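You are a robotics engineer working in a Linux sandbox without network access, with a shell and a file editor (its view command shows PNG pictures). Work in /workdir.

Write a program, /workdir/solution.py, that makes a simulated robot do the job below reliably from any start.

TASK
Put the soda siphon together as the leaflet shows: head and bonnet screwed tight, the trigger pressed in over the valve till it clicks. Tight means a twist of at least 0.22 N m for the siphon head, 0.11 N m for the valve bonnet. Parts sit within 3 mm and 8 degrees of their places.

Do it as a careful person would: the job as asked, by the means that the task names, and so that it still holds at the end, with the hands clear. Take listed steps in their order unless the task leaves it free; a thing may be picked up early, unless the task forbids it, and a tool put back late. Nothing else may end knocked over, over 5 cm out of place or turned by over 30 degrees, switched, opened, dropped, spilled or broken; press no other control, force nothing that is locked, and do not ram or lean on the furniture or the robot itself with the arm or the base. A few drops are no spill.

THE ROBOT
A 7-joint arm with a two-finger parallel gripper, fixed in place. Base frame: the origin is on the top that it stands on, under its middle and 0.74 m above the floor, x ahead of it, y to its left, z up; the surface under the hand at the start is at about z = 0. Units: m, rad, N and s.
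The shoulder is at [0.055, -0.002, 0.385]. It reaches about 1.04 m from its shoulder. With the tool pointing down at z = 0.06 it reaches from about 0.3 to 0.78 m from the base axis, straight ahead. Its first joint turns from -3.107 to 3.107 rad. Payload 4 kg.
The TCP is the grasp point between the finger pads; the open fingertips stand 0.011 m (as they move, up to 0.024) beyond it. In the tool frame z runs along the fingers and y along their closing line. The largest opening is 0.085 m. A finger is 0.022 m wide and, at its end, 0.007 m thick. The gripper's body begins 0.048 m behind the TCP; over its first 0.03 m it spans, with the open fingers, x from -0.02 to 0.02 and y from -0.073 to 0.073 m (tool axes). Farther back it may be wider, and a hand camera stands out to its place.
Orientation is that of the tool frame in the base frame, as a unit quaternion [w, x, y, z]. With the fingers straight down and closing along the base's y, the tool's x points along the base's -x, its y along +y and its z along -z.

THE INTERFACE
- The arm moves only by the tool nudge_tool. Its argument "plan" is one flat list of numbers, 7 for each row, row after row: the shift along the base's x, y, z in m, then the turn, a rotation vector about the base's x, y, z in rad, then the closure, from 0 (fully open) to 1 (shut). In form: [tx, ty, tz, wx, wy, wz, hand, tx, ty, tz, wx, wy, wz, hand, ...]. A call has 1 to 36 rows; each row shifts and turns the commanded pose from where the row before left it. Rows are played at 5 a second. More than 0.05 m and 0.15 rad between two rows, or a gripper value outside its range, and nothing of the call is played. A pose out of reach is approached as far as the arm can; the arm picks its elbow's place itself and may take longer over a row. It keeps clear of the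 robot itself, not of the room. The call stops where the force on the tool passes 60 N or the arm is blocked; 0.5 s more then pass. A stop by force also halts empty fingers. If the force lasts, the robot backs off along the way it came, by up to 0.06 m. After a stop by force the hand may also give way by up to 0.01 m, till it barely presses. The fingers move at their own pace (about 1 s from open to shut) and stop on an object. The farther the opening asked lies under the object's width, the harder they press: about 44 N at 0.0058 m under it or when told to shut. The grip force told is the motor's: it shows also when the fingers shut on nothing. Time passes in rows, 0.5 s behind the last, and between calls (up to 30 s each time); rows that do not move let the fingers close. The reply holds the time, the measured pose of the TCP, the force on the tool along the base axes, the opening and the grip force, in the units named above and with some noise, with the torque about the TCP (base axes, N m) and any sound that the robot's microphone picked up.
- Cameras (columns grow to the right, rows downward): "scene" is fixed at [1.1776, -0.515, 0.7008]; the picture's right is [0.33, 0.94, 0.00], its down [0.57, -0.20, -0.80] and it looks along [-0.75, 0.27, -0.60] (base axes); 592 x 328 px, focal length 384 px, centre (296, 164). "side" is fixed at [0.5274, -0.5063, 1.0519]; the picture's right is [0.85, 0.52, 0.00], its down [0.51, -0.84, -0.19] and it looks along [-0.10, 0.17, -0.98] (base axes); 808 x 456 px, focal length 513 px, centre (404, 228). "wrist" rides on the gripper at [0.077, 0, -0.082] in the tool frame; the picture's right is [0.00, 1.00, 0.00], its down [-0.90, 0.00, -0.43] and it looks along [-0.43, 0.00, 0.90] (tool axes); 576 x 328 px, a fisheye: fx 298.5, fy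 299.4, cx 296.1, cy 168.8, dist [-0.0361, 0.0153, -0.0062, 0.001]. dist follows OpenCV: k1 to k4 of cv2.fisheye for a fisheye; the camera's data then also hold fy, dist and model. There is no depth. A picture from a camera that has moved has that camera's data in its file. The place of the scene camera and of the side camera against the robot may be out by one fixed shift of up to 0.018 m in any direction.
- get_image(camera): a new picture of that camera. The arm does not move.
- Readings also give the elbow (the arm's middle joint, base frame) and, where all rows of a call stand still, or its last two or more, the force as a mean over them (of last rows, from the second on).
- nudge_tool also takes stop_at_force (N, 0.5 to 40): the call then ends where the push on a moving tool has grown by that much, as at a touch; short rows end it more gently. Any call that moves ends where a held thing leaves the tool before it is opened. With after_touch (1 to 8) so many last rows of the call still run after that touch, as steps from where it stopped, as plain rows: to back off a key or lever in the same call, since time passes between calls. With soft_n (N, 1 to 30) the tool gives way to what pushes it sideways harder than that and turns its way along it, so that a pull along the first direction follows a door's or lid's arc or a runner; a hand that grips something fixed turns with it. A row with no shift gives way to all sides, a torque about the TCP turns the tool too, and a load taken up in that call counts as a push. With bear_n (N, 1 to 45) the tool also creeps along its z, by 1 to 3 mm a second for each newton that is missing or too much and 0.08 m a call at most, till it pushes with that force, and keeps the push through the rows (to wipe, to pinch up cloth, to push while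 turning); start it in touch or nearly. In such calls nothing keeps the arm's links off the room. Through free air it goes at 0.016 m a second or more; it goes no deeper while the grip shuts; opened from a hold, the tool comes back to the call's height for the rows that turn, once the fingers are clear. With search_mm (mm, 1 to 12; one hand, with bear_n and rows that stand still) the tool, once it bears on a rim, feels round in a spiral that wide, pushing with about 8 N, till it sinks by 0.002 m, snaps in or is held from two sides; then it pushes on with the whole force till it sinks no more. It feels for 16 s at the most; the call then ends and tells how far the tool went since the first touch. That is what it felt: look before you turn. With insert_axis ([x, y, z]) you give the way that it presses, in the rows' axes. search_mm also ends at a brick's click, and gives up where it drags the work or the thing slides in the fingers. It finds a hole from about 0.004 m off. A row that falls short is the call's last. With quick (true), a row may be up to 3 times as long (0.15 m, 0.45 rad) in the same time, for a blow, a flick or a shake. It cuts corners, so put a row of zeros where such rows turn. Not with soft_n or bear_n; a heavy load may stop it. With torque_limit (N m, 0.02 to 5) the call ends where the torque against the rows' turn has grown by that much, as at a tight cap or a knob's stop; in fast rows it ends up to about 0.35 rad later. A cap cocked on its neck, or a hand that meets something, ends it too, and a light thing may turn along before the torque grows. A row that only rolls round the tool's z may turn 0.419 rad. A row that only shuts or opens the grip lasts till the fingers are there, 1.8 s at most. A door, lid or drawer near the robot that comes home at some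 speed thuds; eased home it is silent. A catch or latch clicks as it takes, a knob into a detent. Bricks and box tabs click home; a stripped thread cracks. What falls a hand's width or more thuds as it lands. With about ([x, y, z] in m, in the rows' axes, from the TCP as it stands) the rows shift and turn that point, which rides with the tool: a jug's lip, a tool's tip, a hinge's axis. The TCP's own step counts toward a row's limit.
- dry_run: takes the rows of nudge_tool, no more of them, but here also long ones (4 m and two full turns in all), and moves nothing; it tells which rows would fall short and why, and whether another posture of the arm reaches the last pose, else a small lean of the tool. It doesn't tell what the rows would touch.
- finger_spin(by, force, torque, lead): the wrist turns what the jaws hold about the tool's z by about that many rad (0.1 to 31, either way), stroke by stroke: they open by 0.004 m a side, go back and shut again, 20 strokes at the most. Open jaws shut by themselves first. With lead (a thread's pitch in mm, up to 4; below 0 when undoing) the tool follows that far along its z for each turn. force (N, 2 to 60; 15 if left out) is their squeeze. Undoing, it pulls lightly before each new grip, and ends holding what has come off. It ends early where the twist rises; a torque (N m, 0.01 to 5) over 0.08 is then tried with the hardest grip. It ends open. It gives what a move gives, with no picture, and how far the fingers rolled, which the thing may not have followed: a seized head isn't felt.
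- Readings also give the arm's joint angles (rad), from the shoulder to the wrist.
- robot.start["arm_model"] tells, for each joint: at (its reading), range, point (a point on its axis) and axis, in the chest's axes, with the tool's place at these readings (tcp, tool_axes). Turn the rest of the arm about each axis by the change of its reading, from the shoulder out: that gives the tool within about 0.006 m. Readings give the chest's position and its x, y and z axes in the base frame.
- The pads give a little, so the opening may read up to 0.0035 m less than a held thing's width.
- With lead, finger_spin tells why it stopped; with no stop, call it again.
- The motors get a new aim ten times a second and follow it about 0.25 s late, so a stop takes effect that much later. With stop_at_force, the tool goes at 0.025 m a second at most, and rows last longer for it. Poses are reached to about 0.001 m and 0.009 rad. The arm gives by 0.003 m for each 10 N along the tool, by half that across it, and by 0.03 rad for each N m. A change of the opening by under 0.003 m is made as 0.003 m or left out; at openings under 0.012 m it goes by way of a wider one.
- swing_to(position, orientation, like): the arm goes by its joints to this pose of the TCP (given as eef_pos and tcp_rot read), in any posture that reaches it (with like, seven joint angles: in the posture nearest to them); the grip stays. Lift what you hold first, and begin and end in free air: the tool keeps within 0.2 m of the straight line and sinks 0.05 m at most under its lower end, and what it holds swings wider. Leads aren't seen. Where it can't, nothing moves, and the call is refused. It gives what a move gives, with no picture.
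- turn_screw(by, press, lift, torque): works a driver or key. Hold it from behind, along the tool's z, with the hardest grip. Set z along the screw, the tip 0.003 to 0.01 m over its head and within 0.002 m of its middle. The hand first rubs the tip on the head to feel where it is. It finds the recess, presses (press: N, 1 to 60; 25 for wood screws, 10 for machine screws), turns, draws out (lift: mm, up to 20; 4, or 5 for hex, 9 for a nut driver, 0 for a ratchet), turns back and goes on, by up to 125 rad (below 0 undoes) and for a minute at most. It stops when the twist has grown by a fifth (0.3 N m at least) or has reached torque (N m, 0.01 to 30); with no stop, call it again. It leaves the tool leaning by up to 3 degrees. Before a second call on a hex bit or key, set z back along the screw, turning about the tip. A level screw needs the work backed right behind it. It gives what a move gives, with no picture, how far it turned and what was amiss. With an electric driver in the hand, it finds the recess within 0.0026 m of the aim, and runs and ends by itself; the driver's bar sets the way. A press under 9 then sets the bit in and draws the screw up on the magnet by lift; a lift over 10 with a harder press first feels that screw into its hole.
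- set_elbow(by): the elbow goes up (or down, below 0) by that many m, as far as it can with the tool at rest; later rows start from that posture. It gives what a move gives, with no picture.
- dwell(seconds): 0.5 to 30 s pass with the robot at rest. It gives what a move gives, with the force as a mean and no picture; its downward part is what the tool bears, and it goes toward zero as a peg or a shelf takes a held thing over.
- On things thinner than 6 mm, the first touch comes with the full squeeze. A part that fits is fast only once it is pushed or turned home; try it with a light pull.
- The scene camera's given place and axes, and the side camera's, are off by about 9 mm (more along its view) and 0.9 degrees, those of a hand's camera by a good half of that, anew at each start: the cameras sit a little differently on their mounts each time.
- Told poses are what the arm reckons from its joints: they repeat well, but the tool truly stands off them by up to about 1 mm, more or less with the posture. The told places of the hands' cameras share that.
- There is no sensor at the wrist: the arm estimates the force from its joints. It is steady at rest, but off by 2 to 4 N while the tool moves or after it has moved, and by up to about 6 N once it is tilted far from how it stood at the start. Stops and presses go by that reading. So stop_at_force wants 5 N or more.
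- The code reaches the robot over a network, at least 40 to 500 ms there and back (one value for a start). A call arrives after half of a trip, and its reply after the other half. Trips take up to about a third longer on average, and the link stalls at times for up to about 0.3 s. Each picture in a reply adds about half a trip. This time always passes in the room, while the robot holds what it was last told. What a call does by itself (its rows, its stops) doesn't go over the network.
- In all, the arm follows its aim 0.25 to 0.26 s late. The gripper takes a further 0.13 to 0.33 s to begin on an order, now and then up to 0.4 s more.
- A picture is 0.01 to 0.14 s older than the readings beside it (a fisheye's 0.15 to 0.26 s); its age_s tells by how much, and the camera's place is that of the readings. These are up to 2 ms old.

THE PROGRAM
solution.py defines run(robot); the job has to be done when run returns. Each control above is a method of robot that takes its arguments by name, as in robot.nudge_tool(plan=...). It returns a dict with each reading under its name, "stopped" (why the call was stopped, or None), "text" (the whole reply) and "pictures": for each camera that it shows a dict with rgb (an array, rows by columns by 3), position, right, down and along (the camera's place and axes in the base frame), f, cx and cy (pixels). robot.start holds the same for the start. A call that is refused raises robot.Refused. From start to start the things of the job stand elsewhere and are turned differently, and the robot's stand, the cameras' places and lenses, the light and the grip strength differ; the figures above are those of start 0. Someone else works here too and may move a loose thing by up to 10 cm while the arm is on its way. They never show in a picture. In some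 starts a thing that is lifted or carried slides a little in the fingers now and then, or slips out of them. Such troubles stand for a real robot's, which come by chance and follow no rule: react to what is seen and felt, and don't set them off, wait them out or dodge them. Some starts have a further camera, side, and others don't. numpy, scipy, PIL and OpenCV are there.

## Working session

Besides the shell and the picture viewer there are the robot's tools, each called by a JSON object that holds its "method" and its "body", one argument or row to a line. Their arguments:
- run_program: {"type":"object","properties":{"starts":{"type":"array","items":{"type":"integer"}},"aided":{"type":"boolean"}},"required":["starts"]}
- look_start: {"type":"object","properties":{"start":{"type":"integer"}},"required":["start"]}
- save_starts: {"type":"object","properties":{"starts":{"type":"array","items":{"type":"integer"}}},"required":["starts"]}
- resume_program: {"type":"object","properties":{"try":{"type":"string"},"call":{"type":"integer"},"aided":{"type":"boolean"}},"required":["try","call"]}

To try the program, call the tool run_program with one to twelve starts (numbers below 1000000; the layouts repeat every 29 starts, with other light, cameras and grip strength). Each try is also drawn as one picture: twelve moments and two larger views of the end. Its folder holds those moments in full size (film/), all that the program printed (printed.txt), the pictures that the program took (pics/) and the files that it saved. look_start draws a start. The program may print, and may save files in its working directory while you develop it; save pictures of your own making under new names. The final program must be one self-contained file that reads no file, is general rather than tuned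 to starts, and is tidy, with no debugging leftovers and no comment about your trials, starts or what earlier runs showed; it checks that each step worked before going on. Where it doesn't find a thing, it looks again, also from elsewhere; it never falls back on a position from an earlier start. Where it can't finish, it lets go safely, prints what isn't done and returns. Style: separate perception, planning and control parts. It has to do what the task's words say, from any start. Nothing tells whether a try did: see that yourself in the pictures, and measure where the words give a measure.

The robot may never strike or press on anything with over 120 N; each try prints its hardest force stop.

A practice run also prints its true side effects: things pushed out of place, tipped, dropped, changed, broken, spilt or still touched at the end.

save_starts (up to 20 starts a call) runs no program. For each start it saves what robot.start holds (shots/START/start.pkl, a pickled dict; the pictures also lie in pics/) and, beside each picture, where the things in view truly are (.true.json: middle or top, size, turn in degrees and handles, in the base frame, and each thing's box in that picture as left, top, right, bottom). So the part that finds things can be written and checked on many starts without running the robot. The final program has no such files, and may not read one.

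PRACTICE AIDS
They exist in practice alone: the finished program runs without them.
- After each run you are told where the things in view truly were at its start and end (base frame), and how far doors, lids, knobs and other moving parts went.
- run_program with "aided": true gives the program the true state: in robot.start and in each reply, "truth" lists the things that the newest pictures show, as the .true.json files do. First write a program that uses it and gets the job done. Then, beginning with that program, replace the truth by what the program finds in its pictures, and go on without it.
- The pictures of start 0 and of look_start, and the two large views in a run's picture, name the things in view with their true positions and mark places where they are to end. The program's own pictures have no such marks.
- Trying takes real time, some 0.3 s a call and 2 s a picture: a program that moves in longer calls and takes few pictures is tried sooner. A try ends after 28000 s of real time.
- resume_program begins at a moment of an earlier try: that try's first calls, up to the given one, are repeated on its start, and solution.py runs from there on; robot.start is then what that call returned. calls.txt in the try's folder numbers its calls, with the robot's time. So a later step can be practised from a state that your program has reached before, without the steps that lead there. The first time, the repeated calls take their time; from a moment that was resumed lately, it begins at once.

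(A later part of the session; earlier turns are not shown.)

```bash
cd /workdir && cat src/d1_planning.py src/d2_handling.py
```

```text
# ----------------------------------------------------------------------------------------------
# Planning
# ----------------------------------------------------------------------------------------------

class Kinematics:
    """The arm's joints: forward from the robot's own model, inverse from a plain 7-joint arm."""

    SHOULDER = np.array([0.06, 0.0, 0.385])
    UPPER_ARM, FOREARM, HAND = 0.4208, 0.3143, 0.3095
    SWIVELS = (0.0, 0.35, -0.35, 0.7, -0.7)
    SPARE = np.array([0.15, 0.15, 0.15, 0.07, 0.15, 0.12, 0.15])

    def __init__(self, start):
        model = start["arm_model"]
        chest = pose(np.transpose(start["chest axes"]), start["chest position"])
        self.zero, self.limits = np.array(model["at"]), np.array(model["range"])
        self.points = apply(chest, model["point"])
        self.axes = unit(np.array(model["axis"]) @ chest[:3, :3].T)
        self.tool = chest @ pose(np.transpose(model["tool_axes"]), model["tcp"])

    def forward(self, q):
        """The tool's pose, and a point on each joint's axis and that axis."""
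        T, points, axes = np.eye(4), np.empty((7, 3)), np.empty((7, 3))
        for i, (point, axis) in enumerate(zip(self.points, self.axes)):
            points[i], axes[i] = apply(T, point), T[:3, :3] @ axis
            joint = turn(axis, q[i] - self.zero[i])
            joint[:3, 3] = point - joint[:3, :3] @ point
            T = T @ joint
        return T @ self.tool, points, axes

    def solve(self, T, q):
        """The joints near q that bring the tool to a pose, or as near to it as they can."""
        low, high = self.limits[:, 0] + self.SPARE / 2, self.limits[:, 1] - self.SPARE / 2
        low[3] = 0.3
        for _ in range(25):
            now, points, axes = self.forward(q)
            error = np.r_[T[:3, 3] - now[:3, 3], 0.3 * rotvec_between(now, T)]
            if np.abs(error).max() < 0.5 * MM:
                break
            J = np.vstack([np.cross(axes, now[:3, 3] - points).T, 0.3 * axes.T])
            step = J.T @ np.linalg.solve(J @ J.T + 4e-4 * np.eye(6), error)
            q = np.clip(q + step * min(1, 0.3 / np.abs(step).max()), low, high)
        return q

    def wrist(self, T):
        """Where each of these tool poses needs the wrist, seen from the shoulder."""
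        return T[..., :3, 3] - self.HAND * T[..., :3, 2] - self.SHOULDER

    def in_reach(self, T):
        wrist = self.wrist(T)
        span = np.linalg.norm(wrist, axis=-1)
        return (span > 0.266) & (span < 0.722) & (np.hypot(wrist[..., 0], wrist[..., 1]) > 0.13)

    def postures(self, T):
        """Elbow-up joint angles for a tool pose, by the elbow's swivel and the wrist's flip."""
        if not self.in_reach(T):
            return {}
        wrist = self.wrist(T)
        span = np.linalg.norm(wrist)
        line = wrist / span
        up = unit(Z - line[2] * line)
        along = (self.UPPER_ARM ** 2 - self.FOREARM ** 2 + span ** 2) / (2 * span)
        found = {}
        for swivel in self.SWIVELS:
            elbow = along * line + sqrt(self.UPPER_ARM ** 2 - along ** 2) * apply(turn(line, swivel), up)
            q1, q2 = atan2(elbow[1], elbow[0]), acos(elbow[2] / self.UPPER_ARM)
            upper = turn(Z, q1) @ turn(Y, q2)
            forearm = (wrist - elbow) @ upper[:3, :3]
            q3, q4 = -atan2(forearm[1], forearm[0]), acos(np.clip(forearm[2] / self.FOREARM, -1, 1))
            W = (upper @ turn(Z, -q3) @ turn(Y, q4)).T @ T @ turn(Z, pi)
            q5, q6, q7 = -atan2(W[1, 2], W[0, 2]), acos(np.clip(W[2, 2], -1, 1)), -atan2(W[2, 1], -W[2, 0])
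            for flip, hand in enumerate([(q5, q6, q7), (wrap(q5 + pi), -q6, wrap(q7 + pi))]):
                q = np.array([q1, q2, q3, q4, *hand])
                if abs(q3) < 1.6 and np.all(np.minimum(q - self.limits[:, 0], self.limits[:, 1] - q) > self.SPARE):
                    found[swivel, flip] = q
        return found

    @staticmethod
    def strain(q):
        """How awkward a posture is: elbow swung out, forearm rolled, arm straight or folded, wrist straight."""
        return 0.5 * abs(q[2]) + 0.25 * abs(q[4]) + 2 * max(0, 0.6 - q[3], q[3] - 2.3) + 3 * max(0, 0.35 - abs(q[5]))


def box_gap(points, middles, halves, enough):
    """The least gap, up to enough, between some points and some boxes; negative where a point is inside."""
    x, y, z = points.T
    for (mx, my, mz), (hx, hy, hz) in zip(middles, halves):
        dx, dy, dz = np.abs(x - mx) - hx, np.abs(y - my) - hy, np.abs(z - mz) - hz
        widest = np.maximum(np.maximum(dx, dy), dz)
        least = widest.min()
        if 0 < least < enough:
            near = widest < enough
            least = sqrt((np.maximum([dx[near], dy[near], dz[near]], 0) ** 2).sum(axis=0).min())
        enough = min(enough, least)
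    return enough


class World:
    """What is known to stand where."""

    def __init__(self):
        self.things = {"stand": Thing(STAND, np.eye(4), 8 * MM)}
        self.wall = None
        self.unknown_below = 0.3

    def box_clearance(self, T, middles, halves, skip=(), enough=0.06):
        """The least gap between some boxes, given in the frame T, and the things and the wall."""
        back, least = inverse(T), enough
        extent = np.linalg.norm(np.abs(middles) + halves, axis=1).max() + enough
        for name, thing in self.things.items():
            if name in skip or np.linalg.norm(thing.middle - T[:3, 3]) > thing.shape.radius + extent:
                continue
            local = back @ thing.pose
            rough = np.linalg.norm(np.maximum(np.abs(apply(local, thing.shape.middle) - middles) - halves, 0), axis=1)
            near = rough - thing.shape.radius - thing.slack < least
            if near.any():
                points = apply(local, thing.shape.points)
                least = box_gap(points, middles[near], halves[near], least + thing.slack) - thing.slack
        if self.wall is not None:
            normal, offset = self.wall
            least = min(least, offset - (apply(T, middles) @ normal + halves @ np.abs(normal @ T[:3, :3])).max())
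        return least

    def hand_clearance(self, T, narrow, wide=None, skip=()):
        """The least gap round the hand at a tool pose. Only the fingertips may graze the table."""
        middles, halves = hand_boxes(narrow, wide or narrow)
        heights = apply(T, middles)[:, 2] - halves @ np.abs(T[2, :3]) - self.unknown_below
        heights[-len(HAND_BODY):] -= 6 * MM
        return min(heights.min(), self.box_clearance(T, middles, halves, skip))

    def part_clearance(self, part, T):
        """The least gap round a part at a pose."""
        shape = part.shape
        return min(shape.lowest(T), self.box_clearance(T, shape.middle[None], shape.half[None], (part.name,)))

    def arm_clearance(self, joints):
        """The least gap round the forearm, from the points on the joints' axes."""
        elbow, wrist = joints[3], joints[5]
        forearm = pose(axes_along(wrist - elbow), (elbow + wrist) / 2)
        half = np.array([[0.05, 0.05, np.linalg.norm(wrist - elbow) / 2 + 0.05]])
        return min(wrist[2] - 0.07, self.box_clearance(forearm, np.zeros((1, 3)), half, skip=("stand",)))

    def blocks_view(self, eye, target, skip=()):
        return any(thing.hides(target[None], eye)[0] for name, thing in self.things.items() if name not in skip)


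class Planner:
    """Finds postures, ways through free air and places to look from."""

    MARGIN, CRUISE = 15 * MM, 0.12
    JOINT_WEIGHTS = np.array([1, 1, 0.7, 0.7, 0.5, 0.5, 0.25])

    def __init__(self, kinematics, world):
        self.kinematics, self.world = kinematics, world
        self.random = np.random.default_rng(0)

    def effort(self, q, other):
        return float(np.abs(q - other) @ self.JOINT_WEIGHTS)

    def posture(self, poses, near):
        """Cost and joints of the best posture for the first pose from which the others are reached."""
        choices = [self.kinematics.postures(T) for T in poses]
        ranked = []
        for key, q in choices[0].items():
            if all(key in other and np.abs(other[key] - q).max() < 1.0 for other in choices[1:]):
                strain = max(self.kinematics.strain(choice[key]) for choice in choices)
                ranked.append((strain + 0.2 * self.effort(q, near), key))
        for cost, key in sorted(ranked):
            if all(self.world.arm_clearance(self.kinematics.forward(choice[key])[1]) > self.MARGIN
                   for choice in (choices[0], choices[-1])):
                return cost, choices[0][key]
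        return None

    def clearance(self, q, width, grip):
        T, joints, _ = self.kinematics.forward(q)
        gaps = [self.world.hand_clearance(T, width), self.world.arm_clearance(joints)]
        return min(gaps + ([self.world.part_clearance(grip.part, T @ inverse(grip.tool))] if grip else []))

    def is_free(self, a, b, width, grip, ends):
        """Whether the straight way between two postures keeps its margin; less will do near the ends."""
        reach = np.abs(b - a) @ [0.8, 0.8, 0.5, 0.6, 0.35, 0.35, 0.12] + 1e-9
        t = 0.0
        while t <= 1:
            q = a + t * (b - a)
            gap = self.clearance(q, width, grip)
            if gap < min([self.MARGIN] + [room - 2 * MM + 0.03 * self.effort(q, end) for end, room in ends]):
                return False
            t += max(gap, 10 * MM) / reach
        return True

    def path(self, start, goal, width, grip, detour):
        """Postures that lead from start to goal, rising as far as the things between call for."""
        ends = [(q, self.clearance(q, width, grip)) for q in (start, goal)]

        def free(way):
            return all(self.is_free(a, b, width, grip, ends) for a, b in zip(way, way[1:]))

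        def raised(q, height):
            T = self.kinematics.forward(q)[0]
            return self.kinematics.solve(shift(Z * (height - T[2, 3])) @ T, q) if height > T[2, 3] + 0.01 else q

        for height in [] if detour else np.arange(self.CRUISE, 0.6, 0.05):
            way = [start, raised(start, height), raised(goal, height), goal]
            if free(way):
                return way
        for _ in range(150):
            one, other = (raised(q, self.random.uniform(self.CRUISE, 0.45)) for q in (start, goal))
            via = (one + other) / 2 + self.random.normal(0, 0.35, 7) - [0, 0.3, 0, 0, 0, 0, 0]
            way = [start, one, np.clip(via, *(self.kinematics.limits + [0.2, -0.2]).T), other, goal]
            if free(way):
                return way
        return None

    def swings(self, a, b):
        """The way from one posture to another, cut into steps whose tool paths are nearly straight."""
        if np.abs(b - a).max() < 0.005:
            return []
        line = np.array([self.kinematics.forward(a + t * (b - a))[0][:3, 3] for t in np.linspace(0, 1, 7)])
        straight = (segment_distance(line, line[0], line[-1]).max() < 0.05
                    and line[:, 2].min() > min(line[0, 2], line[-1, 2]) - 0.02)
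        if straight and np.abs(b - a)[:6].max() < 1.2 and abs(b[6] - a[6]) < 2.6:
            return [b]
        return self.swings(a, (a + b) / 2) + self.swings((a + b) / 2, b)

    def viewpoints(self, target, gap, slants, near, width, others=(), skip=()):
        """Tool poses and postures, best first, from which the hand camera sees a point above the fingers.

        Directions unlike the others (unit vectors from the point to earlier viewpoints) are preferred.
        """
        ranked = []
        for slant, azimuth, roll in itertools.product(slants, circle(12), circle(8)):
            toward_eye = sin(slant) * heading(azimuth) + cos(slant) * Z
            eye = target + gap * toward_eye
            camera = pose(axes_along(-toward_eye, heading(azimuth + pi / 2)), eye) @ turn(Z, roll) @ turn(X, -0.14)
            T = camera @ inverse(HAND_CAMERA)
            if T[2, 2] < -0.55 and self.kinematics.in_reach(T):
                alike = max([toward_eye @ other for other in others], default=0)
                cost = 1 + T[2, 2] + 12 * max(0, alike - 0.72) + 0.5 * abs(slant - slants[0])
                postures = self.kinematics.postures(T).values()
                moves = [self.kinematics.strain(q) + 0.3 * self.effort(q, near) for q in postures]
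                if moves:
                    ranked.append((cost + min(moves), len(ranked), T, eye))
        for _, _, T, eye in sorted(ranked):
            if self.world.hand_clearance(T, width) > 2 * self.MARGIN and not self.world.blocks_view(eye, target, skip):
                found = self.posture([T], near)
                if found:
                    yield T, found[1]


BACK_OFF, LAY_RISE = 50 * MM, 30 * MM


@dataclass(eq=False)
class Grip:
    """A way to hold a part: the tool's pose in the part's frame."""
    part: Part
    hold: Hold
    tool: np.ndarray
    cost: float = 0
    style: tuple = ()       # the same for grips that differ only by a turn of a round hold about its axis

    @cached_property
    def is_free(self):
        """Whether the hand can come and close without touching the rest of the part."""
        points = apply(inverse(self.tool), self.part.shape.points)
        boxes = hand_boxes(self.hold.width + 2 * MM, self.hold.opening)
        return box_gap(np.vstack([points, points + 10 * MM * Z]), *boxes, 1 * MM) > 0.3 * MM


def pinch(hold, lean, back, up):
    """The tool's pose in a hold's frame, and how long a stretch lies between the pads.

    The hand leans from the hold's axis toward its x axis. A corner of the pads lies at the
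    hold's low end; back and up draw the hand away from there, across and along the axis.
    """
    acute = min(lean, pi - lean)
    forward, across = np.array([-sin(acute), -cos(acute)]), np.array([cos(acute), -sin(acute)])
    corner = np.array([back - np.interp(acute, np.radians([0, 20, 45, 70, 90]), mm(-11, -7, 0, 3, 6)), hold.low + up])
    tip = corner - PAD_WIDTH / 2 * across
    line = np.c_[np.zeros(50), np.linspace(hold.low, hold.high, 50)] - tip
    between = (np.abs(line @ across) < PAD_WIDTH / 2) & (line @ forward <= 0) & (line @ forward > -PAD_LENGTH)
    u, v = tip - fingertip(hold.width) * forward
    if lean > pi / 2:
        v = hold.low + hold.high - v
    return shift(u, 0, v) @ turn(Y, pi + lean), between.mean() * (hold.high - hold.low)


def lowest_point(tools, width):
    """The height of the hand's lowest point, for each of some tool poses."""
    middles, halves = hand_boxes(width, width)
    return (tools[..., 2, 3, None] + tools[..., 2, :3] @ middles.T - np.abs(tools[..., 2, :3]) @ halves.T).min(axis=-1)


def centred(tool, hold):
    """A tool pose in a part's frame, once the closing fingers have drawn the hold's axis between them."""
    local = inverse(tool) @ hold.frame @ shift(0, 0, (hold.low + hold.high) / 2)
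    squared = turned(local, rotvec_onto(local[:3, 2], local[:3, 2] * [1, 0, 1]))
    squared[1, 3] = 0
    return tool @ local @ inverse(squared)


@cache
def grips_of(part):
    """A part's grips, their tool poses and their costs, which grow as the pads hold less of it."""
    grips, leans = [], np.radians([0, 15, 30, 45, 60, 66, 72, 80, 90, 100, 108, 120, 135, 150, 165, 180])
    for hold, lean, back, up in itertools.product(part.holds, leans, mm(-8, -4, 0, 2, 4, 6, 8), mm(0, 2, 5, 11)):
        tool, stretch = pinch(hold, lean, back, up)
        share = stretch / min(hold.high - hold.low, 18 * MM)
        least_back, most_back = -hold.width / 3 * (abs(cos(lean)) < 0.8), 8 * MM * (abs(cos(lean)) < 0.9)
        if share > 0.35 and least_back <= back <= most_back:
            cost = hold.cost + 2 * max(0, 1 - share) + 40 * back + 20 * up
            grips += [Grip(part, hold, hold.frame @ turn(Z, side) @ tool @ turn(Z, flip), cost,
                           (lean, back, up, flip, hold, side if hold.sides == 2 else 0))
                      for flip in (0, pi) for side in circle(hold.sides)]
    return grips, np.array([grip.tool for grip in grips]), np.array([grip.cost for grip in grips])


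@cache
def sideways_grips(part):
    """For each lean of the hand, the best grip on a part that lies with its y axis up."""
    grips = {}
    for grip in sorted(grips_of(part)[0], key=lambda grip: grip.cost):
        pick, key = part.shape.resting(Y) @ grip.tool, (grip.style[0], grip.style[3])
        if key not in grips and pick[2, 2] < -0.9 and lowest_point(pick, grip.hold.width) > 0.5 * MM and grip.is_free:
            grips[key] = grip
    return list(grips.values())


@dataclass
class Transfer:
    """A planned pick and place: the part's poses, and the arm's postures on the way to each."""
    grip: Grip
    source: np.ndarray
    target: np.ndarray
    lift: float
    pick_posture: np.ndarray
    place_posture: np.ndarray
    cost: float


class Handler:
    """Plans how a part gets from where it lies to where it is wanted."""

    def __init__(self, planner):
        self.planner, self.world, self.kinematics = planner, planner.world, planner.kinematics

    def rough_costs(self, tools, rise):
        """What it costs at least to have the hand at each of these poses; infinite where it can't be."""
        possible = lowest_point(tools, 0) > -3 * MM
        for way in (tools, tools @ shift(0, 0, -BACK_OFF), shift(0, 0, rise) @ tools):
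            possible &= self.kinematics.in_reach(way)
        stretch = np.abs(np.linalg.norm(self.kinematics.wrist(tools), axis=-1) - 0.52)
        return np.where(possible, 0.9 * (1 + tools[..., 2, 2]) + 2 * np.maximum(stretch - 0.12, 0), np.inf)

    def dock(self, grip, T, ways, near, placing):
        """Further cost and posture for the hand at a pose that it comes to from one way and leaves by another.

        As they let go, the fingers may brush what stands beside the part.
        """
        hold, skip = grip.hold, (grip.part.name,)
        opening, least = (hold.loose, -1.5 * MM) if placing else (hold.opening, 0.2 * MM)
        gap = self.world.hand_clearance(T, hold.width, opening, skip)
        if gap < least:
            return None
        middles, halves = (boxes[-len(HAND_BODY):] for boxes in hand_boxes(hold.width, opening))
        room = self.world.box_clearance(T, middles, halves, skip)
        if room < 5 * MM:
            return None
        for way, share in itertools.product(ways, (0.4, 1)):
            between = pose(T[:3, :3], T[:3, 3] + share * (way - T)[:3, 3])
            if self.world.hand_clearance(between, hold.width, opening, skip) < least + (share - 0.4) * 2 * MM:
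                return None
        found = self.planner.posture([*ways, T], near)
        return found and (found[0] + 60 * max(0, 20 * MM - room) + 150 * max(0, 1.5 * MM - gap), found[1])

    def lift_for(self, part, source):
        """How far a part goes straight up: out of any socket, and clear of its neighbours."""
        return next((lift for lift in mm(30, 50, 80, 110, 140)
                     if self.world.part_clearance(part, shift(0, 0, lift) @ source) > 12 * MM), 50 * MM)

    def place(self, grip, targets, costs, rise, near, among=4):
        """Cost, target and posture for about the best of some targets that a grip can put its part at."""
        tools, found = targets @ grip.tool, []
        costs = costs + self.rough_costs(tools, rise) + 0.3 * np.maximum(0, -tools[:, 2, 0])
        for i in np.argsort(costs)[:np.isfinite(costs).sum()]:
            ways = [shift(0, 0, rise) @ tools[i], tools[i] @ shift(0, 0, -BACK_OFF)]
            docked = self.dock(grip, tools[i], ways, near, placing=True)
            found += [(costs[i] + docked[0], targets[i], docked[1])] if docked else []
            if len(found) == among:
                break
        return min(found, key=lambda choice: choice[0], default=None)

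    def sideways_cost(self, part, target, near):
        """What it costs to bring a part to a target, if it is picked up lying with its y axis up."""
        return min((self.place(grip, target[None], grip.cost, 20 * MM, near) or [8])[0] for grip in sideways_grips(part))

    def transfer(self, part, source, targets, costs, rise, near, tries=12):
        """About the cheapest way from a pose to one of some targets, or None. It comes down by the rise."""
        grips, tools, grip_costs = grips_of(part)
        targets, lift = np.array(targets), self.lift_for(part, source)
        sources = np.array([source] + [source @ shift(2 * part.shape.middle) @ turn(X, pi)] * part.reversible)
        picking = grip_costs + self.rough_costs(sources[:, None] @ tools, lift)
        rough = np.full(picking.shape, np.inf)
        for i in np.flatnonzero(np.isfinite(picking).any(axis=0)):
            if i == 0 or not part.is_round or np.isinf(rough[:, i - 1]).all() or grips[i - 1].style != grips[i].style:
                placing = (costs + self.rough_costs(targets @ tools[i], rise)).min()
            rough[:, i] = picking[:, i] + placing
        rough += self.planner.random.uniform(0, 0.02, rough.shape)
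        best, unplaceable = None, set()
        for k, i in zip(*np.unravel_index(np.argsort(rough, axis=None)[:np.isfinite(rough).sum()], rough.shape)):
            grip, tool = grips[i], sources[k] @ tools[i]
            kind = grip.style if part.is_round else grip
            if best and (tries <= 0 or rough[k, i] > best.cost):
                break
            if kind in unplaceable or not grip.is_free:
                continue
            ways = [tool @ shift(0, 0, -BACK_OFF), shift(0, 0, lift) @ tool]
            picked = self.dock(grip, tool, ways, near, placing=False)
            if not picked or (best and rough[k, i] + picked[0] > best.cost):
                tries -= 0.1 * bool(best)
                continue
            placed = self.place(grip, targets, costs, rise, picked[1])
            if not placed:
                unplaceable.add(kind)
                continue
            tries -= 1
            cost = picking[k, i] + picked[0] + placed[0]
            if best is None or cost < best.cost:
                best = Transfer(grip, sources[k], placed[1], lift, picked[1], placed[2], cost)
        return best

    @staticmethod
    def lays(part, spots):
        """The poses in which a part may rest on some spots; a row for each, with its turns if the part is round."""
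        rolls = np.array([turn(Z, angle) for angle in circle(24 if part.is_round else 1)])
        return np.array([shift(spot) @ turn(Z, yaw) @ part.shape.resting(up) @ rolls for spot in spots
                         for up in part.rests for yaw in circle(1 if part.is_round and abs(up[2]) == 1 else 8)])

    def laying(self, grip, spots, near):
        """A way to lay down a part that is already held, or None."""
        placed = self.place(grip, self.lays(grip.part, spots).reshape(-1, 4, 4), 0, LAY_RISE, near)
        return placed and Transfer(grip, None, placed[1], 0, None, placed[2], placed[0])

    def stopover(self, part, source, spots, targets, rise, near):
        """A way to lay a part down on a free spot: the first step of the cheapest chain to one of the targets."""
        grips, tools, grip_costs = grips_of(part)
        lays = self.lays(part, spots)
        handling = np.array([self.rough_costs(lay @ tools, LAY_RISE) for lay in lays[:, 0]]) + grip_costs + 1
        members = {}
        for i in np.flatnonzero(np.isfinite(handling).any(axis=0)):
            if grips[i].is_free and grips[i].cost < 1.5:
                members.setdefault(grips[i].style if part.is_round else grips[i], []).append(i)
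        handling = np.array([handling[:, group].min(axis=1) for group in members.values()]).T
        placings = {}
        for grip in (grips[group[0]] for group in members.values()):
            if grip.style not in placings:
                placings[grip.style] = (self.place(grip, np.array(targets), 0, rise, near, 1) or [np.inf])[0]
        onward = np.array([placings[grips[group[0]].style] for group in members.values()])
        for _ in range(3):
            remaining = (handling + onward).min(axis=1)
            onward = np.minimum(onward, (handling + remaining[:, None]).min(axis=0))
        return self.transfer(part, source, lays.reshape(-1, 4, 4), np.repeat(remaining, lays.shape[1]), LAY_RISE, near)
```

```bash
cd /workdir && cat src/c1_vision.py src/c2_finding.py
```

```text
# ----------------------------------------------------------------------------------------------
# Perception
# ----------------------------------------------------------------------------------------------

# Each colour's middle and spread against the table's: red over green, blue over green, lightness (logs).
COLOURS = {"table": ((0, 0, -0.08), (0.013, 0.05, 0.22)),
           "wood": ((0.15, 0.04, -0.33), (0.03, 0.06, 0.25)),
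           "brass": ((0.01, -0.5, -0.45), (0.06, 0.15, 0.4)),
           "steel": ((0.02, 0.33, -0.35), (0.025, 0.1, 0.35)),
           "black": ((0.03, 0.32, -1.15), (0.035, 0.13, 0.3)),
           "white": ((0.025, 0.32, -0.05), (0.025, 0.08, 0.25)),
           "paper": ((0.02, 0.37, 0.05), (0.02, 0.06, 0.25)),
           "red": ((0.7, 0.22, -0.85), (0.12, 0.08, 0.25)),
           "blue": ((-0.34, 0.6, -0.67), (0.13, 0.13, 0.35)),
           "brown": ((0.25, 0.26, -1.1), (0.08, 0.12, 0.4))}


class View:
    """A picture and its camera. A hand camera's view also knows where the fingers were."""

    def __init__(self, picture, mount=None, fingers=None):
        self.rgb = picture["rgb"]
        self.focal = np.array([picture["f"], picture.get("fy", picture["f"])])
        self.centre = np.array([picture["cx"], picture["cy"]])
        self.bend = picture.get("dist")
        u, _, vt = np.linalg.svd(np.column_stack([picture["right"], picture["down"], picture["along"]]))
        self.told = pose(u @ vt, picture["position"])
        self.fingers, self._evidence = fingers, {}
        self.set_mount(np.eye(4) if mount is None else mount)

    def set_mount(self, mount):
        """The mount is how the camera truly sits, seen from where it is told to be."""
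        self.pose = self.told @ mount
        self.eye = self.pose[:3, 3]

    def _stretch(self, angle):
        return np.polyval([*self.bend[::-1], 1], angle ** 2)

    def project(self, points):
        local = (np.asarray(points) - self.eye) @ self.pose[:3, :3]
        if self.bend is None:
            return local[..., :2] / np.maximum(local[..., 2:], 1e-6) * self.focal + self.centre
        off_axis = np.hypot(local[..., 0], local[..., 1]) + 1e-12
        angle = np.minimum(np.arctan2(off_axis, local[..., 2]), 1.5)
        return local[..., :2] * (angle * self._stretch(angle) / off_axis)[..., None] * self.focal + self.centre

    def rays(self, pixels):
        flat = (np.asarray(pixels, float) - self.centre) / self.focal
        radius = np.linalg.norm(flat, axis=-1, keepdims=True) + 1e-12
        angle = np.arctan(radius) if self.bend is None else radius
        for _ in range(0 if self.bend is None else 5):
            angle = radius / self._stretch(angle)
        return np.concatenate([flat * np.sin(angle) / radius, np.cos(angle)], axis=-1) @ self.pose[:3, :3].T

    def on_plane(self, pixels, height):
        rays = self.rays(pixels)
        return self.eye + rays * (height - self.eye[2]) / np.minimum(rays[..., 2:], -1e-3)

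    def pixel_size(self, point):
        return np.linalg.norm(point - self.eye) / self.focal[0]

    def sample(self, image, pixels, interpolation=cv2.INTER_LINEAR):
        """An image's values at a 2-D array of pixel places; zero outside."""
        places = np.clip(pixels, -50, 2000).astype(np.float32)
        return cv2.remap(image, places[..., 0], places[..., 1], interpolation)

    def silhouette(self, solids, T, mask=None):
        mask = np.zeros(self.rgb.shape[:2], np.uint8) if mask is None else mask
        for solid in solids:
            corners = np.round(8 * np.clip(self.project(apply(T, solid.corners)), -2000, 2000)).astype(np.int32)
            cv2.fillConvexPoly(mask, cv2.convexHull(corners), 1, shift=3)
        return mask

    @cached_property
    def in_frame(self):
        """Where the picture shows anything: off its border and inside a fisheye's circle."""
        rows, columns = np.indices(self.rgb.shape[:2])
        inside = np.zeros(rows.shape, bool)
        inside[4:-4, 4:-4] = True
        return inside & ((self.bend is None) | (np.hypot(columns - self.centre[0], rows - self.centre[1]) < 300))

    @cached_property
    def unblocked(self):
        """Where the picture shows the room and not the fingers."""
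        if self.fingers is None:
            return self.in_frame.astype(np.uint8)
        fingers = cv2.dilate(self.silhouette(self.fingers.shape.solids, self.fingers.pose), np.ones((3, 3), np.uint8))
        return (self.in_frame & (fingers == 0)).astype(np.uint8)

    @cached_property
    def smooth(self):
        return cv2.GaussianBlur(np.sqrt(self.rgb.astype(np.float32) / 255), (0, 0), 0.6)

    def shows(self, points):
        return self.sample(self.unblocked, self.project(points)[None], cv2.INTER_NEAREST)[0] > 0

    @cached_property
    def hues(self):
        """The picture's colours against the table's, which is its commonest yellow."""
        logs = np.log(cv2.GaussianBlur(self.rgb.astype(np.float32), (0, 0), 0.8) + 10)
        blue = logs[..., 2] - logs[..., 1]
        hues = np.dstack([logs[..., 0] - logs[..., 1] + 0.3 * blue, blue, logs[..., 1]])
        yellow = hues[(np.abs(hues[..., 0]) < 0.17) & (blue < -0.2) & (blue > -0.75) & (hues[..., 2] > 4.3)]
        table = np.array([-0.02, -0.45, 5.2], np.float32)
        if len(yellow) > 500:
            counts, bins = np.histogram(yellow[:, 0], 34)
            table = np.median(yellow[np.abs(yellow[:, 0] - bins[counts.argmax()]) < 0.03], axis=0)
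        hues -= table
        hues[..., 0] -= 0.3 * np.minimum(hues[..., 1] + 0.6, 0)
        hues[..., 1] = np.maximum(hues[..., 1], -0.6)
        return hues

    def likelihood(self, colour):
        middle, spread = np.float32(COLOURS[colour])
        return -2.5 * np.log1p(np.square((self.hues - middle) / spread) / 4).sum(axis=2) - np.log(spread).sum()

    def evidence(self, colour):
        """For each pixel, from -1 to 1: whether it has this colour rather than a top's or some other."""
        if colour not in self._evidence:
            rivals = [self.likelihood(other) for other in ("table", "wood") if other != colour]
            evidence = np.tanh((self.likelihood(colour) - np.maximum(np.max(rivals, axis=0), 0.5)) / 2)
            if colour in ("brass", "steel", "white", "paper"):
                glare = (self.rgb[..., :2].min(axis=2) > 245) & (rivals[0] < 3)
                evidence[glare] = np.maximum(evidence[glare], 0.3)
            self._evidence[colour] = evidence
        return self._evidence[colour]


class Edges:
    """A model's edges in a view, matched to the nearest edges of the picture."""

    def __init__(self, view, thing, reach, screens=()):
        """The reach is in pixels. Screens are other things that may stand in front."""
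        T = thing.pose
        step = max(1 * MM, 2.5 * view.pixel_size(thing.middle))
        points, along = thing.shape.outline(apply(inverse(T), view.eye), step)
        points, along = apply(T, points), along @ T[:3, :3].T
        if len(points):
            seen = view.shows(points)
            for screen in screens:
                seen &= ~screen.hides(points, view.eye)
            points, along = points[seen], along[seen]
        self.points = points
        self.offsets, self.weights, self.gradients = np.zeros(0), np.zeros(0), np.zeros((0, 3))
        if len(points):
            self._match(view, along, reach)

    def _match(self, view, along, reach):
        pixels = view.project(self.points)
        across = unit(view.project(self.points + 0.1 * MM * along) - pixels)[:, ::-1] * [1, -1]
        tries = np.arange(-3 * reach - 1, 3 * reach + 1.01, 0.5)
        one, other = (view.sample(view.smooth, pixels[:, None] + (tries[:, None] + side) * across[:, None],
                                  cv2.INTER_CUBIC) for side in (0.7, -0.7))
        contrast = np.linalg.norm(one - other, axis=2)
        peak = np.zeros(contrast.shape, bool)
        peak[:, 1:-1] = (contrast[:, 1:-1] >= contrast[:, :-2]) & (contrast[:, 1:-1] > contrast[:, 2:])
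        merit = peak * contrast ** 2 / (contrast ** 2 + 0.05 ** 2) * np.exp(-0.5 * (tries / reach) ** 2)
        row, best = np.arange(len(pixels)), merit.argmax(axis=1).clip(1, len(tries) - 2)
        before, at, after = (contrast[row, best + k] for k in (-1, 0, 1))
        between = np.clip((before - after) / np.minimum(before - 2 * at + after, -1e-6), -1, 1)
        self.offsets, self.weights = tries[best] + 0.25 * between, merit[row, best]
        # How far, in pixels, an edge moves across itself for each metre that its point moves.
        self.gradients = np.stack([np.sum((view.project(self.points + 1e-5 * axis) - pixels) * across, axis=1)
                                   for axis in (X, Y, Z)], axis=1) / 1e-5

    def jacobian(self, about):
        """How the edges move with a shift of the model and a turn about a point."""
        return np.hstack([self.gradients, np.cross(self.points - about, self.gradients)])


def nudged(T, step, about):
    return shift(step[:3]) @ turned(T, step[3:], about)


def fit(thing, views, spread, reaches, screens=(), frame=None):
    """The thing, moved so that its edges meet those in the views.

    The spread tells how far its pose may be off: three shifts and three turns, in the frame
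    if one is given, else along the base's axes and about the thing's middle.
    """
    frame = shift(thing.middle) if frame is None else frame
    basis, about = np.kron(np.eye(2), frame[:3, :3]) * spread, frame[:3, 3]
    moved, so_far = thing, np.zeros(6)
    for reach in reaches:
        found = [Edges(view, moved, reach, screens) for view in views]
        J = np.vstack([edges.jacobian(about + basis[:3] @ so_far) for edges in found]) @ basis
        offsets = np.concatenate([edges.offsets for edges in found])
        weights = np.concatenate([edges.weights / max(1, edges.weights.sum() / 40) for edges in found]) / reach ** 2
        so_far += np.linalg.solve(J.T @ (J * weights[:, None]) + np.eye(6), J.T @ (weights * offsets) - so_far)
        moved = Thing(thing.shape, nudged(thing.pose, basis @ so_far, about), thing.slack)
    return moved


def edge_match(thing, views, screens=()):
    """From 0 to 1: how well the views bear out the thing's edges."""
    weights = np.concatenate([Edges(view, thing, 1, screens).weights for view in views])
    return weights.sum() / (len(weights) + 3)


def calibrate(things, views, mount, reaches):
    """Finds how the hand camera sits, and moves some things that stand on the table to their true places."""
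    spread = np.concatenate([[6 * MM] * 3 + [0.012] * 3] + [[0.01, 0.01, 0, 0, 0, 0.1]] * len(things))
    for reach in reaches:
        normal, pull = np.zeros((len(spread), len(spread))), np.zeros(len(spread))
        for view in views:
            view.set_mount(mount)
            for k, thing in enumerate(things, 1):
                edges = Edges(view, thing, reach, [other for other in things if other is not thing])
                J = np.zeros((len(edges.points), len(spread)))
                J[:, :6] = -edges.jacobian(view.eye) @ np.kron(np.eye(2), view.pose[:3, :3])
                J[:, 6 * k:6 * k + 6] = edges.jacobian(thing.middle)
                weights = edges.weights / max(1, edges.weights.sum() / 40) / reach ** 2
                normal += J.T @ (J * weights[:, None])
                pull += J.T @ (weights * edges.offsets)
        pull[:6] -= np.r_[mount[:3, 3], rotvec_between(np.eye(4), mount)] / spread[:6] ** 2
        step = spread * np.linalg.solve(normal * np.outer(spread, spread) + np.eye(len(spread)), spread * pull)
        mount = mount @ nudged(np.eye(4), step[:6], np.zeros(3))
        for k, thing in enumerate(things, 1):
            thing.pose = nudged(thing.pose, step[6 * k:6 * k + 6], thing.middle)
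    for view in views:
        view.set_mount(mount)
    return mount


class Clues:
    """What some views tell about a shape that is sought, leaving out what other things cover."""

    def __init__(self, shape, views, others=(), grounds=()):
        """The grounds are things that the shape may lie on; they hide its edges but cover no colours."""
        self.shape, self.views, self.screens = shape, views, [*others, *grounds]
        self.known, self.maps = [], []
        for view in views:
            covered = np.zeros(view.rgb.shape[:2], np.uint8)
            for other in others:
                if (other.middle - view.eye) @ view.pose[:3, 2] > 0:
                    view.silhouette(other.shape.solids, other.pose, covered)
            known = (view.unblocked > cv2.dilate(covered, np.ones((3, 3), np.uint8))).astype(np.float32)
            self.known.append(known)
            self.maps.append({colour: view.evidence(colour) * known for colour in shape.samples})

    def blobs(self, colour, height):
        """Where patches of a colour, of a size that suits the shape, meet a level plane."""
        area, places = 4 * np.prod(np.sort(self.shape.half)[:2]), []
        for view, maps in zip(self.views, self.maps):
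            patches = cv2.morphologyEx((maps[colour] > 0.2).astype(np.uint8), cv2.MORPH_CLOSE, np.ones((3, 3)))
            _, _, stats, centres = cv2.connectedComponentsWithStats(patches)
            points = view.on_plane(centres[1:], height)
            sizes = stats[1:, cv2.CC_STAT_AREA] * (np.linalg.norm(points - view.eye, axis=1) / view.focal[0]) ** 2
            good = (stats[1:, cv2.CC_STAT_AREA] > 5) & (sizes > 0.08 * area) & (sizes < 40 * self.shape.radius ** 2)
            places += list(points[good])
        return places

    def fill(self, poses, nearest=5):
        """For each of an array of poses, how well the colours there bear the shape out."""
        middles = poses[..., :3, :3] @ self.shape.middle + poses[..., :3, 3]
        middle = middles.reshape(-1, 3).mean(axis=0)
        worth = np.array([(0.1 + view.shows(middle[None])[0]) / view.pixel_size(middle) ** 2 for view in self.views])
        total, seen = 0, 0
        for i in np.argsort(-worth)[:nearest]:
            view = self.views[i]
            for colour, points in self.shape.samples.items():
                placed = points @ np.swapaxes(poses[..., :3, :3], -1, -2) + poses[..., None, :3, 3]
                pixels = view.project(placed.reshape(-1, len(points), 3))
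                total += view.sample(self.maps[i][colour], pixels).sum(axis=1) * worth[i]
                seen += (0.2 + 0.8 * view.sample(self.known[i], pixels)).sum(axis=1) * worth[i]
        return (total / seen).reshape(poses.shape[:-2])

    def cover(self, poses):
        """For each of an array of poses, how much of the shape's colour its outlines take in, and how little else."""
        solid, total = self.shape.solids[0], np.zeros(poses.shape[:-2])
        corners = solid.corners @ np.swapaxes(poses[..., :3, :3], -1, -2) + poses[..., None, :3, 3]
        for view, maps in zip(self.views, self.maps):
            small = cv2.resize(maps[solid.colour], None, fx=0.25, fy=0.25, interpolation=cv2.INTER_AREA)
            pixels = np.clip(view.project(corners) / 4, -500, 500).astype(np.int32)
            for index in np.ndindex(total.shape):
                mask = cv2.fillConvexPoly(np.zeros(small.shape, np.uint8), cv2.convexHull(pixels[index]), 1)
                total[index] += np.vdot(small, mask)
        return total

    def climb(self, poses, score, leaning=False):
        """The poses, each slid and turned on its top to where it scores best, and their scores."""
        poses, radius = np.array(poses), self.shape.radius
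        for step in radius * np.array([0.4, 0.3, 0.2, 0.15, 0.1, 0.07, 0.05, 0.03] if not leaning else
                                      [0.2, 0.2, 0.15, 0.15, 0.1, 0.1, 0.07, 0.07, 0.05, 0.05, 0.03, 0.03]):
            around = np.tile(np.eye(4), (len(poses), 1, 1))
            around[:, :3, 3] = poses[:, :3, :3] @ self.shape.middle + poses[:, :3, 3]
            moves = [np.eye(4)] + [shift(step * heading(a)) for a in circle(6)]
            moves += [turn(Z, sign * step / radius) for sign in (1, -1)]
            if leaning:
                moves += [shift(0, 0, sign * step / 2) for sign in (1, -1)]
                moves += [turn(heading(a), step / radius) for a in circle(6)]
            tried = around[:, None] @ np.array(moves) @ (np.linalg.inv(around) @ poses)[:, None]
            scores = score(tried)
            poses = tried[np.arange(len(poses)), scores.argmax(axis=1)]
        return poses, scores.max(axis=1)

    def best_views(self, thing, count):
        points = apply(thing.pose, np.vstack(list(self.shape.samples.values())))
        worth = [view.sample(known, view.project(points)[None]).mean() ** 2 / view.pixel_size(thing.middle)
                 for view, known in zip(self.views, self.known)]
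        return [i for i in np.argsort(worth)[::-1][:count] if worth[i] > 0.15 * max(worth)]

    def colour_match(self, thing):
        """Near 1 where a thing fills its outline with its colours, and they don't spill over it."""
        inside, outside, area, rim = 0, 0, 1, 1
        for i in self.best_views(thing, 4):
            view, maps, known = self.views[i], self.maps[i], self.known[i]
            values, whole = np.full(known.shape, -1, np.float32), np.zeros(known.shape, np.uint8)
            for colour in maps:
                mask = view.silhouette([solid for solid in self.shape.solids if solid.colour == colour], thing.pose)
                values, whole = np.where(mask, np.maximum(values, maps[colour]), values), whole | mask
            ring = cv2.dilate(whole, np.ones((13, 13), np.uint8)) > cv2.dilate(whole, np.ones((5, 5), np.uint8))
            inside += values[whole > 0].sum()
            area += (0.2 + 0.8 * known[whole > 0]).sum()
            outside += np.max([maps[colour][ring] for colour in maps], axis=0).clip(0).sum()
            rim += known[ring].sum()
        return inside / area - 2 * outside / rim

    def quality(self, thing):
        """Well over 1 for a thing that is truly there, by its colours and its edges."""
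        views = [self.views[i] for i in self.best_views(thing, 4)]
        return self.colour_match(thing) + edge_match(thing, views, self.screens) if views else -1.0

    def shortlist(self, seeds, count, score):
        """The likeliest poses, from lists of first guesses, one list for each place."""
        climbs = [self.climb(poses, score) for poses in seeds]
        matches = [self.colour_match(Thing(self.shape, poses[fills.argmax()])) for poses, fills in climbs]
        return [T for i in np.argsort(matches)[::-1][:3] if matches[i] > max(matches) - 0.35
                for T in distinct(*climbs[i], self.shape, count)]

    def refine(self, T, spread, count=4):
        thing = Thing(self.shape, T)
        views = [self.views[i] for i in self.best_views(thing, count)]
        wide = [6, 4] if self.shape.radius > 0.07 else []
        return fit(thing, views, spread, wide + [3, 2, 2, 1.5, 1, 1], self.screens) if views else thing


def distinct(poses, scores, shape, count):
    """The best-scored poses, leaving out those that put the shape much where a better one does."""
    points, kept = np.vstack(list(shape.samples.values())), []
    for i in np.argsort(scores)[::-1]:
        placed = apply(poses[i], points)
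        gaps = [np.linalg.norm(placed[:, None] - apply(T, points), axis=2).min(axis=1).max() for T in kept
                if T[2, :3] @ poses[i][2, :3] > 0.5]
        if min(gaps, default=1) > 0.25 * shape.radius + 2 * MM:
            kept.append(poses[i])
        if len(kept) == count:
            break
    return kept


def spaced(places, gap):
    kept = []
    for place in places:
        if all(np.linalg.norm(place[:2] - other[:2]) > gap for other in kept):
            kept.append(place)
    return kept


class Table:
    """A map of where the views have shown the bare table."""

    CELL, CORNER, CELLS = 5 * MM, np.array([-0.4, -1.0]), (400, 340)

    def __init__(self):
        rows, columns = np.indices(self.CELLS)
        self.points = np.dstack([self.CORNER[0] + columns * self.CELL, self.CORNER[1] + rows * self.CELL, 0 * rows])
        self.bare, self.outline = np.zeros(self.CELLS, bool), None

    def update(self, views, screens):
        for view in views:
            covered = np.zeros(view.rgb.shape[:2], np.uint8)
            for thing in screens:
                view.silhouette(thing.shape.solids, thing.pose, covered)
            bare = ((view.evidence("table") > 0.5) & (view.unblocked > covered)).astype(np.uint8)
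            steep = np.linalg.norm(self.points - view.eye, axis=2) < 2.2 * view.eye[2]
            self.bare |= steep & (view.sample(cv2.erode(bare, np.ones((3, 3))), view.project(self.points)) > 0)
        solid = cv2.morphologyEx(self.bare.astype(np.uint8), cv2.MORPH_OPEN, np.ones((5, 5)))
        _, labels, stats, _ = cv2.connectedComponentsWithStats(solid)
        large = 1 + np.flatnonzero(stats[1:, cv2.CC_STAT_AREA] > 0.02 / self.CELL ** 2)
        if len(large):
            self.outline = cv2.convexHull(self.points[np.isin(labels, large)][:, :2].astype(np.float32))

    def depth(self, point):
        """How far inside the table's edge a point lies."""
        if self.outline is None:
            return 1.0
        return cv2.pointPolygonTest(self.outline, (float(point[0]), float(point[1])), True)


PLAUSIBLE, SURE = 0.55, 0.9
FLAT = np.array([5 * MM, 5 * MM, 0, 0, 0, 0.15])
LEANING = np.array([5 * MM, 5 * MM, 4 * MM, 0.15, 0.15, 0.15])


class Finder:
    """Finds the fixtures and the parts in views."""

    def __init__(self, world):
        self.world, self.table = world, Table()

    def clues(self, name, shape, views, on_siphon=False):
        others = {other: thing for other, thing in self.world.things.items() if other != name}
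        grounds = list(others) if on_siphon else [board for board in BOARDS if board in others and name in PARTS]
        return Clues(shape, views, [others[other] for other in others if other not in grounds],
                     [others[ground] for ground in grounds])

    def fixture(self, name, views, places=None):
        """A fixture that stands on the table, and its quality."""
        shape = FIXTURES[name]
        clues = self.clues(name, shape, views)
        if places is None:
            places = [place for place in clues.blobs(shape.solids[0].colour, shape.solids[0].vertices[:, 2].mean())
                      if self.table.depth(place) > 0 and 0.1 < hypot(*place[:2]) < 1.1]
        seeds = [[shift(*place[:2], 0) @ turn(Z, yaw) for yaw in ([0] if shape is BOTTLE else circle(8))]
                 for place in spaced(places, 0.5 * shape.radius)]
        poses = clues.shortlist(seeds, 2, clues.cover if shape is LEAFLET else clues.fill)
        poses += [turned(T, pi * Z) for T in poses if name in BOARDS]
        things = [clues.refine(T, FLAT * [4, 4, 0, 0, 0, 1]) for T in poses]
        return max(((thing, clues.quality(thing)) for thing in things), key=lambda pair: pair[1],
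                   default=(None, -1))

    def tops(self, place, reach):
        """The heights of the tops within reach of a place."""
        heights = {0.0}
        for board in (self.world.things[name] for name in BOARDS if name in self.world.things):
            beyond = (np.abs(apply(inverse(board.pose), place)) - board.shape.half)[:2].max()
            if beyond < -reach:
                return {BOARD_TOP}
            if beyond < reach:
                heights.add(BOARD_TOP)
        return heights

    def may_lean(self, name, thing):
        """Whether something stands near enough for the thing to lean on it."""
        box = thing.pose @ shift(thing.shape.middle)
        return self.world.box_clearance(box, np.zeros((1, 3)), thing.shape.half[None], skip=(name,)) < 6 * MM

    def part(self, part, views, near=None, radius=0.15, avoid=()):
        """A loose part, anywhere on the table or within a radius of a point, and its quality."""
        shape = part.shape
        clues = self.clues(part.name, shape, views)

        def allowed(place):
            return (self.table.depth(place) > -0.01 and (near is None or distance(place[:2], near[:2]) < radius)
                    and all(distance(place[:2], other[:2]) > 20 * MM for other in avoid))

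        places = [place for place in clues.blobs(shape.solids[-1].colour, 15 * MM) if allowed(place)]
        poses = clues.shortlist([[shift(*place[:2], top) @ turn(Z, yaw) @ shape.resting(up)
                                  for top in self.tops(place, shape.radius) for up in part.rests
                                  for yaw in ([0] if part.is_round and abs(up[2]) == 1 else circle(12))]
                                 for place in spaced(places, 0.5 * shape.radius)], 5, clues.fill)
        things = [clues.refine(T, FLAT) for T in poses]
        if part.name in BOARD_SEATS and "tube board" in self.world.things:
            seat = self.world.things["tube board"].pose @ BOARD_SEATS[part.name]
            things += [clues.refine(seat, FLAT)] if allowed(seat[:3, 3]) else []
        ranked = sorted(((clues.quality(thing), thing) for thing in things), key=lambda pair: -pair[0])
        for _, thing in ranked[:3]:
            if self.may_lean(part.name, thing):
                for T in (thing.pose, clues.climb([thing.pose], clues.fill, leaning=True)[0][0]):
                    leaning = clues.refine(clues.refine(T, LEANING).pose, LEANING)
                    if np.abs((leaning.pose - thing.pose)[2]) @ [*shape.half, 1] > 2 * MM:
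                        ranked.append((clues.quality(leaning) - 0.05, leaning))
        quality, thing = max(ranked, key=lambda pair: pair[0], default=(-1, None))
        return thing, quality

    def on_siphon(self, part, place, views):
        """A part at its place on the siphon, or resting over it. None if it isn't there."""
        clues = self.clues(part.name, part.shape, views, on_siphon=True)
        spread = np.array([1.5 * MM, 1.5 * MM, 3 * MM, 0.06, 0.06, 0 if part.is_round else 0.12])
        quality, best = -1, None
        for yaws in ([0], circle(16)[1:] if part.name == "head" else []):
            for yaw, height in itertools.product(yaws, sorted({part.seat, part.release, part.entry})):
                thing = clues.refine(shift(0, 0, height - place[2, 3]) @ place @ turn(Z, yaw), spread)
                quality, best = max((quality, best), (clues.quality(thing), thing), key=lambda pair: pair[0])
            if quality > SURE:
                break
        return best if quality > PLAUSIBLE else None

    def in_valve(self, part, place, views):
        """The stem or the spring in the head, or None. Both are told by where the stem's brass rod shows."""
        def blueness(radius, low, high):
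            """The least, in any view, along the near side of a stretch of the axis. Shiny brass may look grey in some."""
            least = np.inf
            for view in views:
                toward = unit((view.eye - place[:3, 3]) * [1, 1, 0])
                line = place[:3, 3] * [1, 1, 0] + radius * toward + np.linspace(low * Z, high * Z, 6)
                lines = line + np.multiply.outer(mm(-1, 0, 1), np.cross(Z, toward))[:, None]
                least = min(least, view.sample(view.hues, view.project(lines))[..., 1].mean(axis=1).min())
            return least

        mouth = PARTS["stem"].entry
        foot, tip = blueness(*mm(5.2, 202.5, 206)) < 0, blueness(*mm(3.2, 211, 220)) < -0.2
        heights = {("stem", True, True): part.seat, ("spring", False, True): part.seat, ("spring", False, False): mouth}
        height = heights.get((part.name, foot, tip))
        return height and Thing(part.shape, shift(0, 0, height - place[2, 3]) @ place)
```

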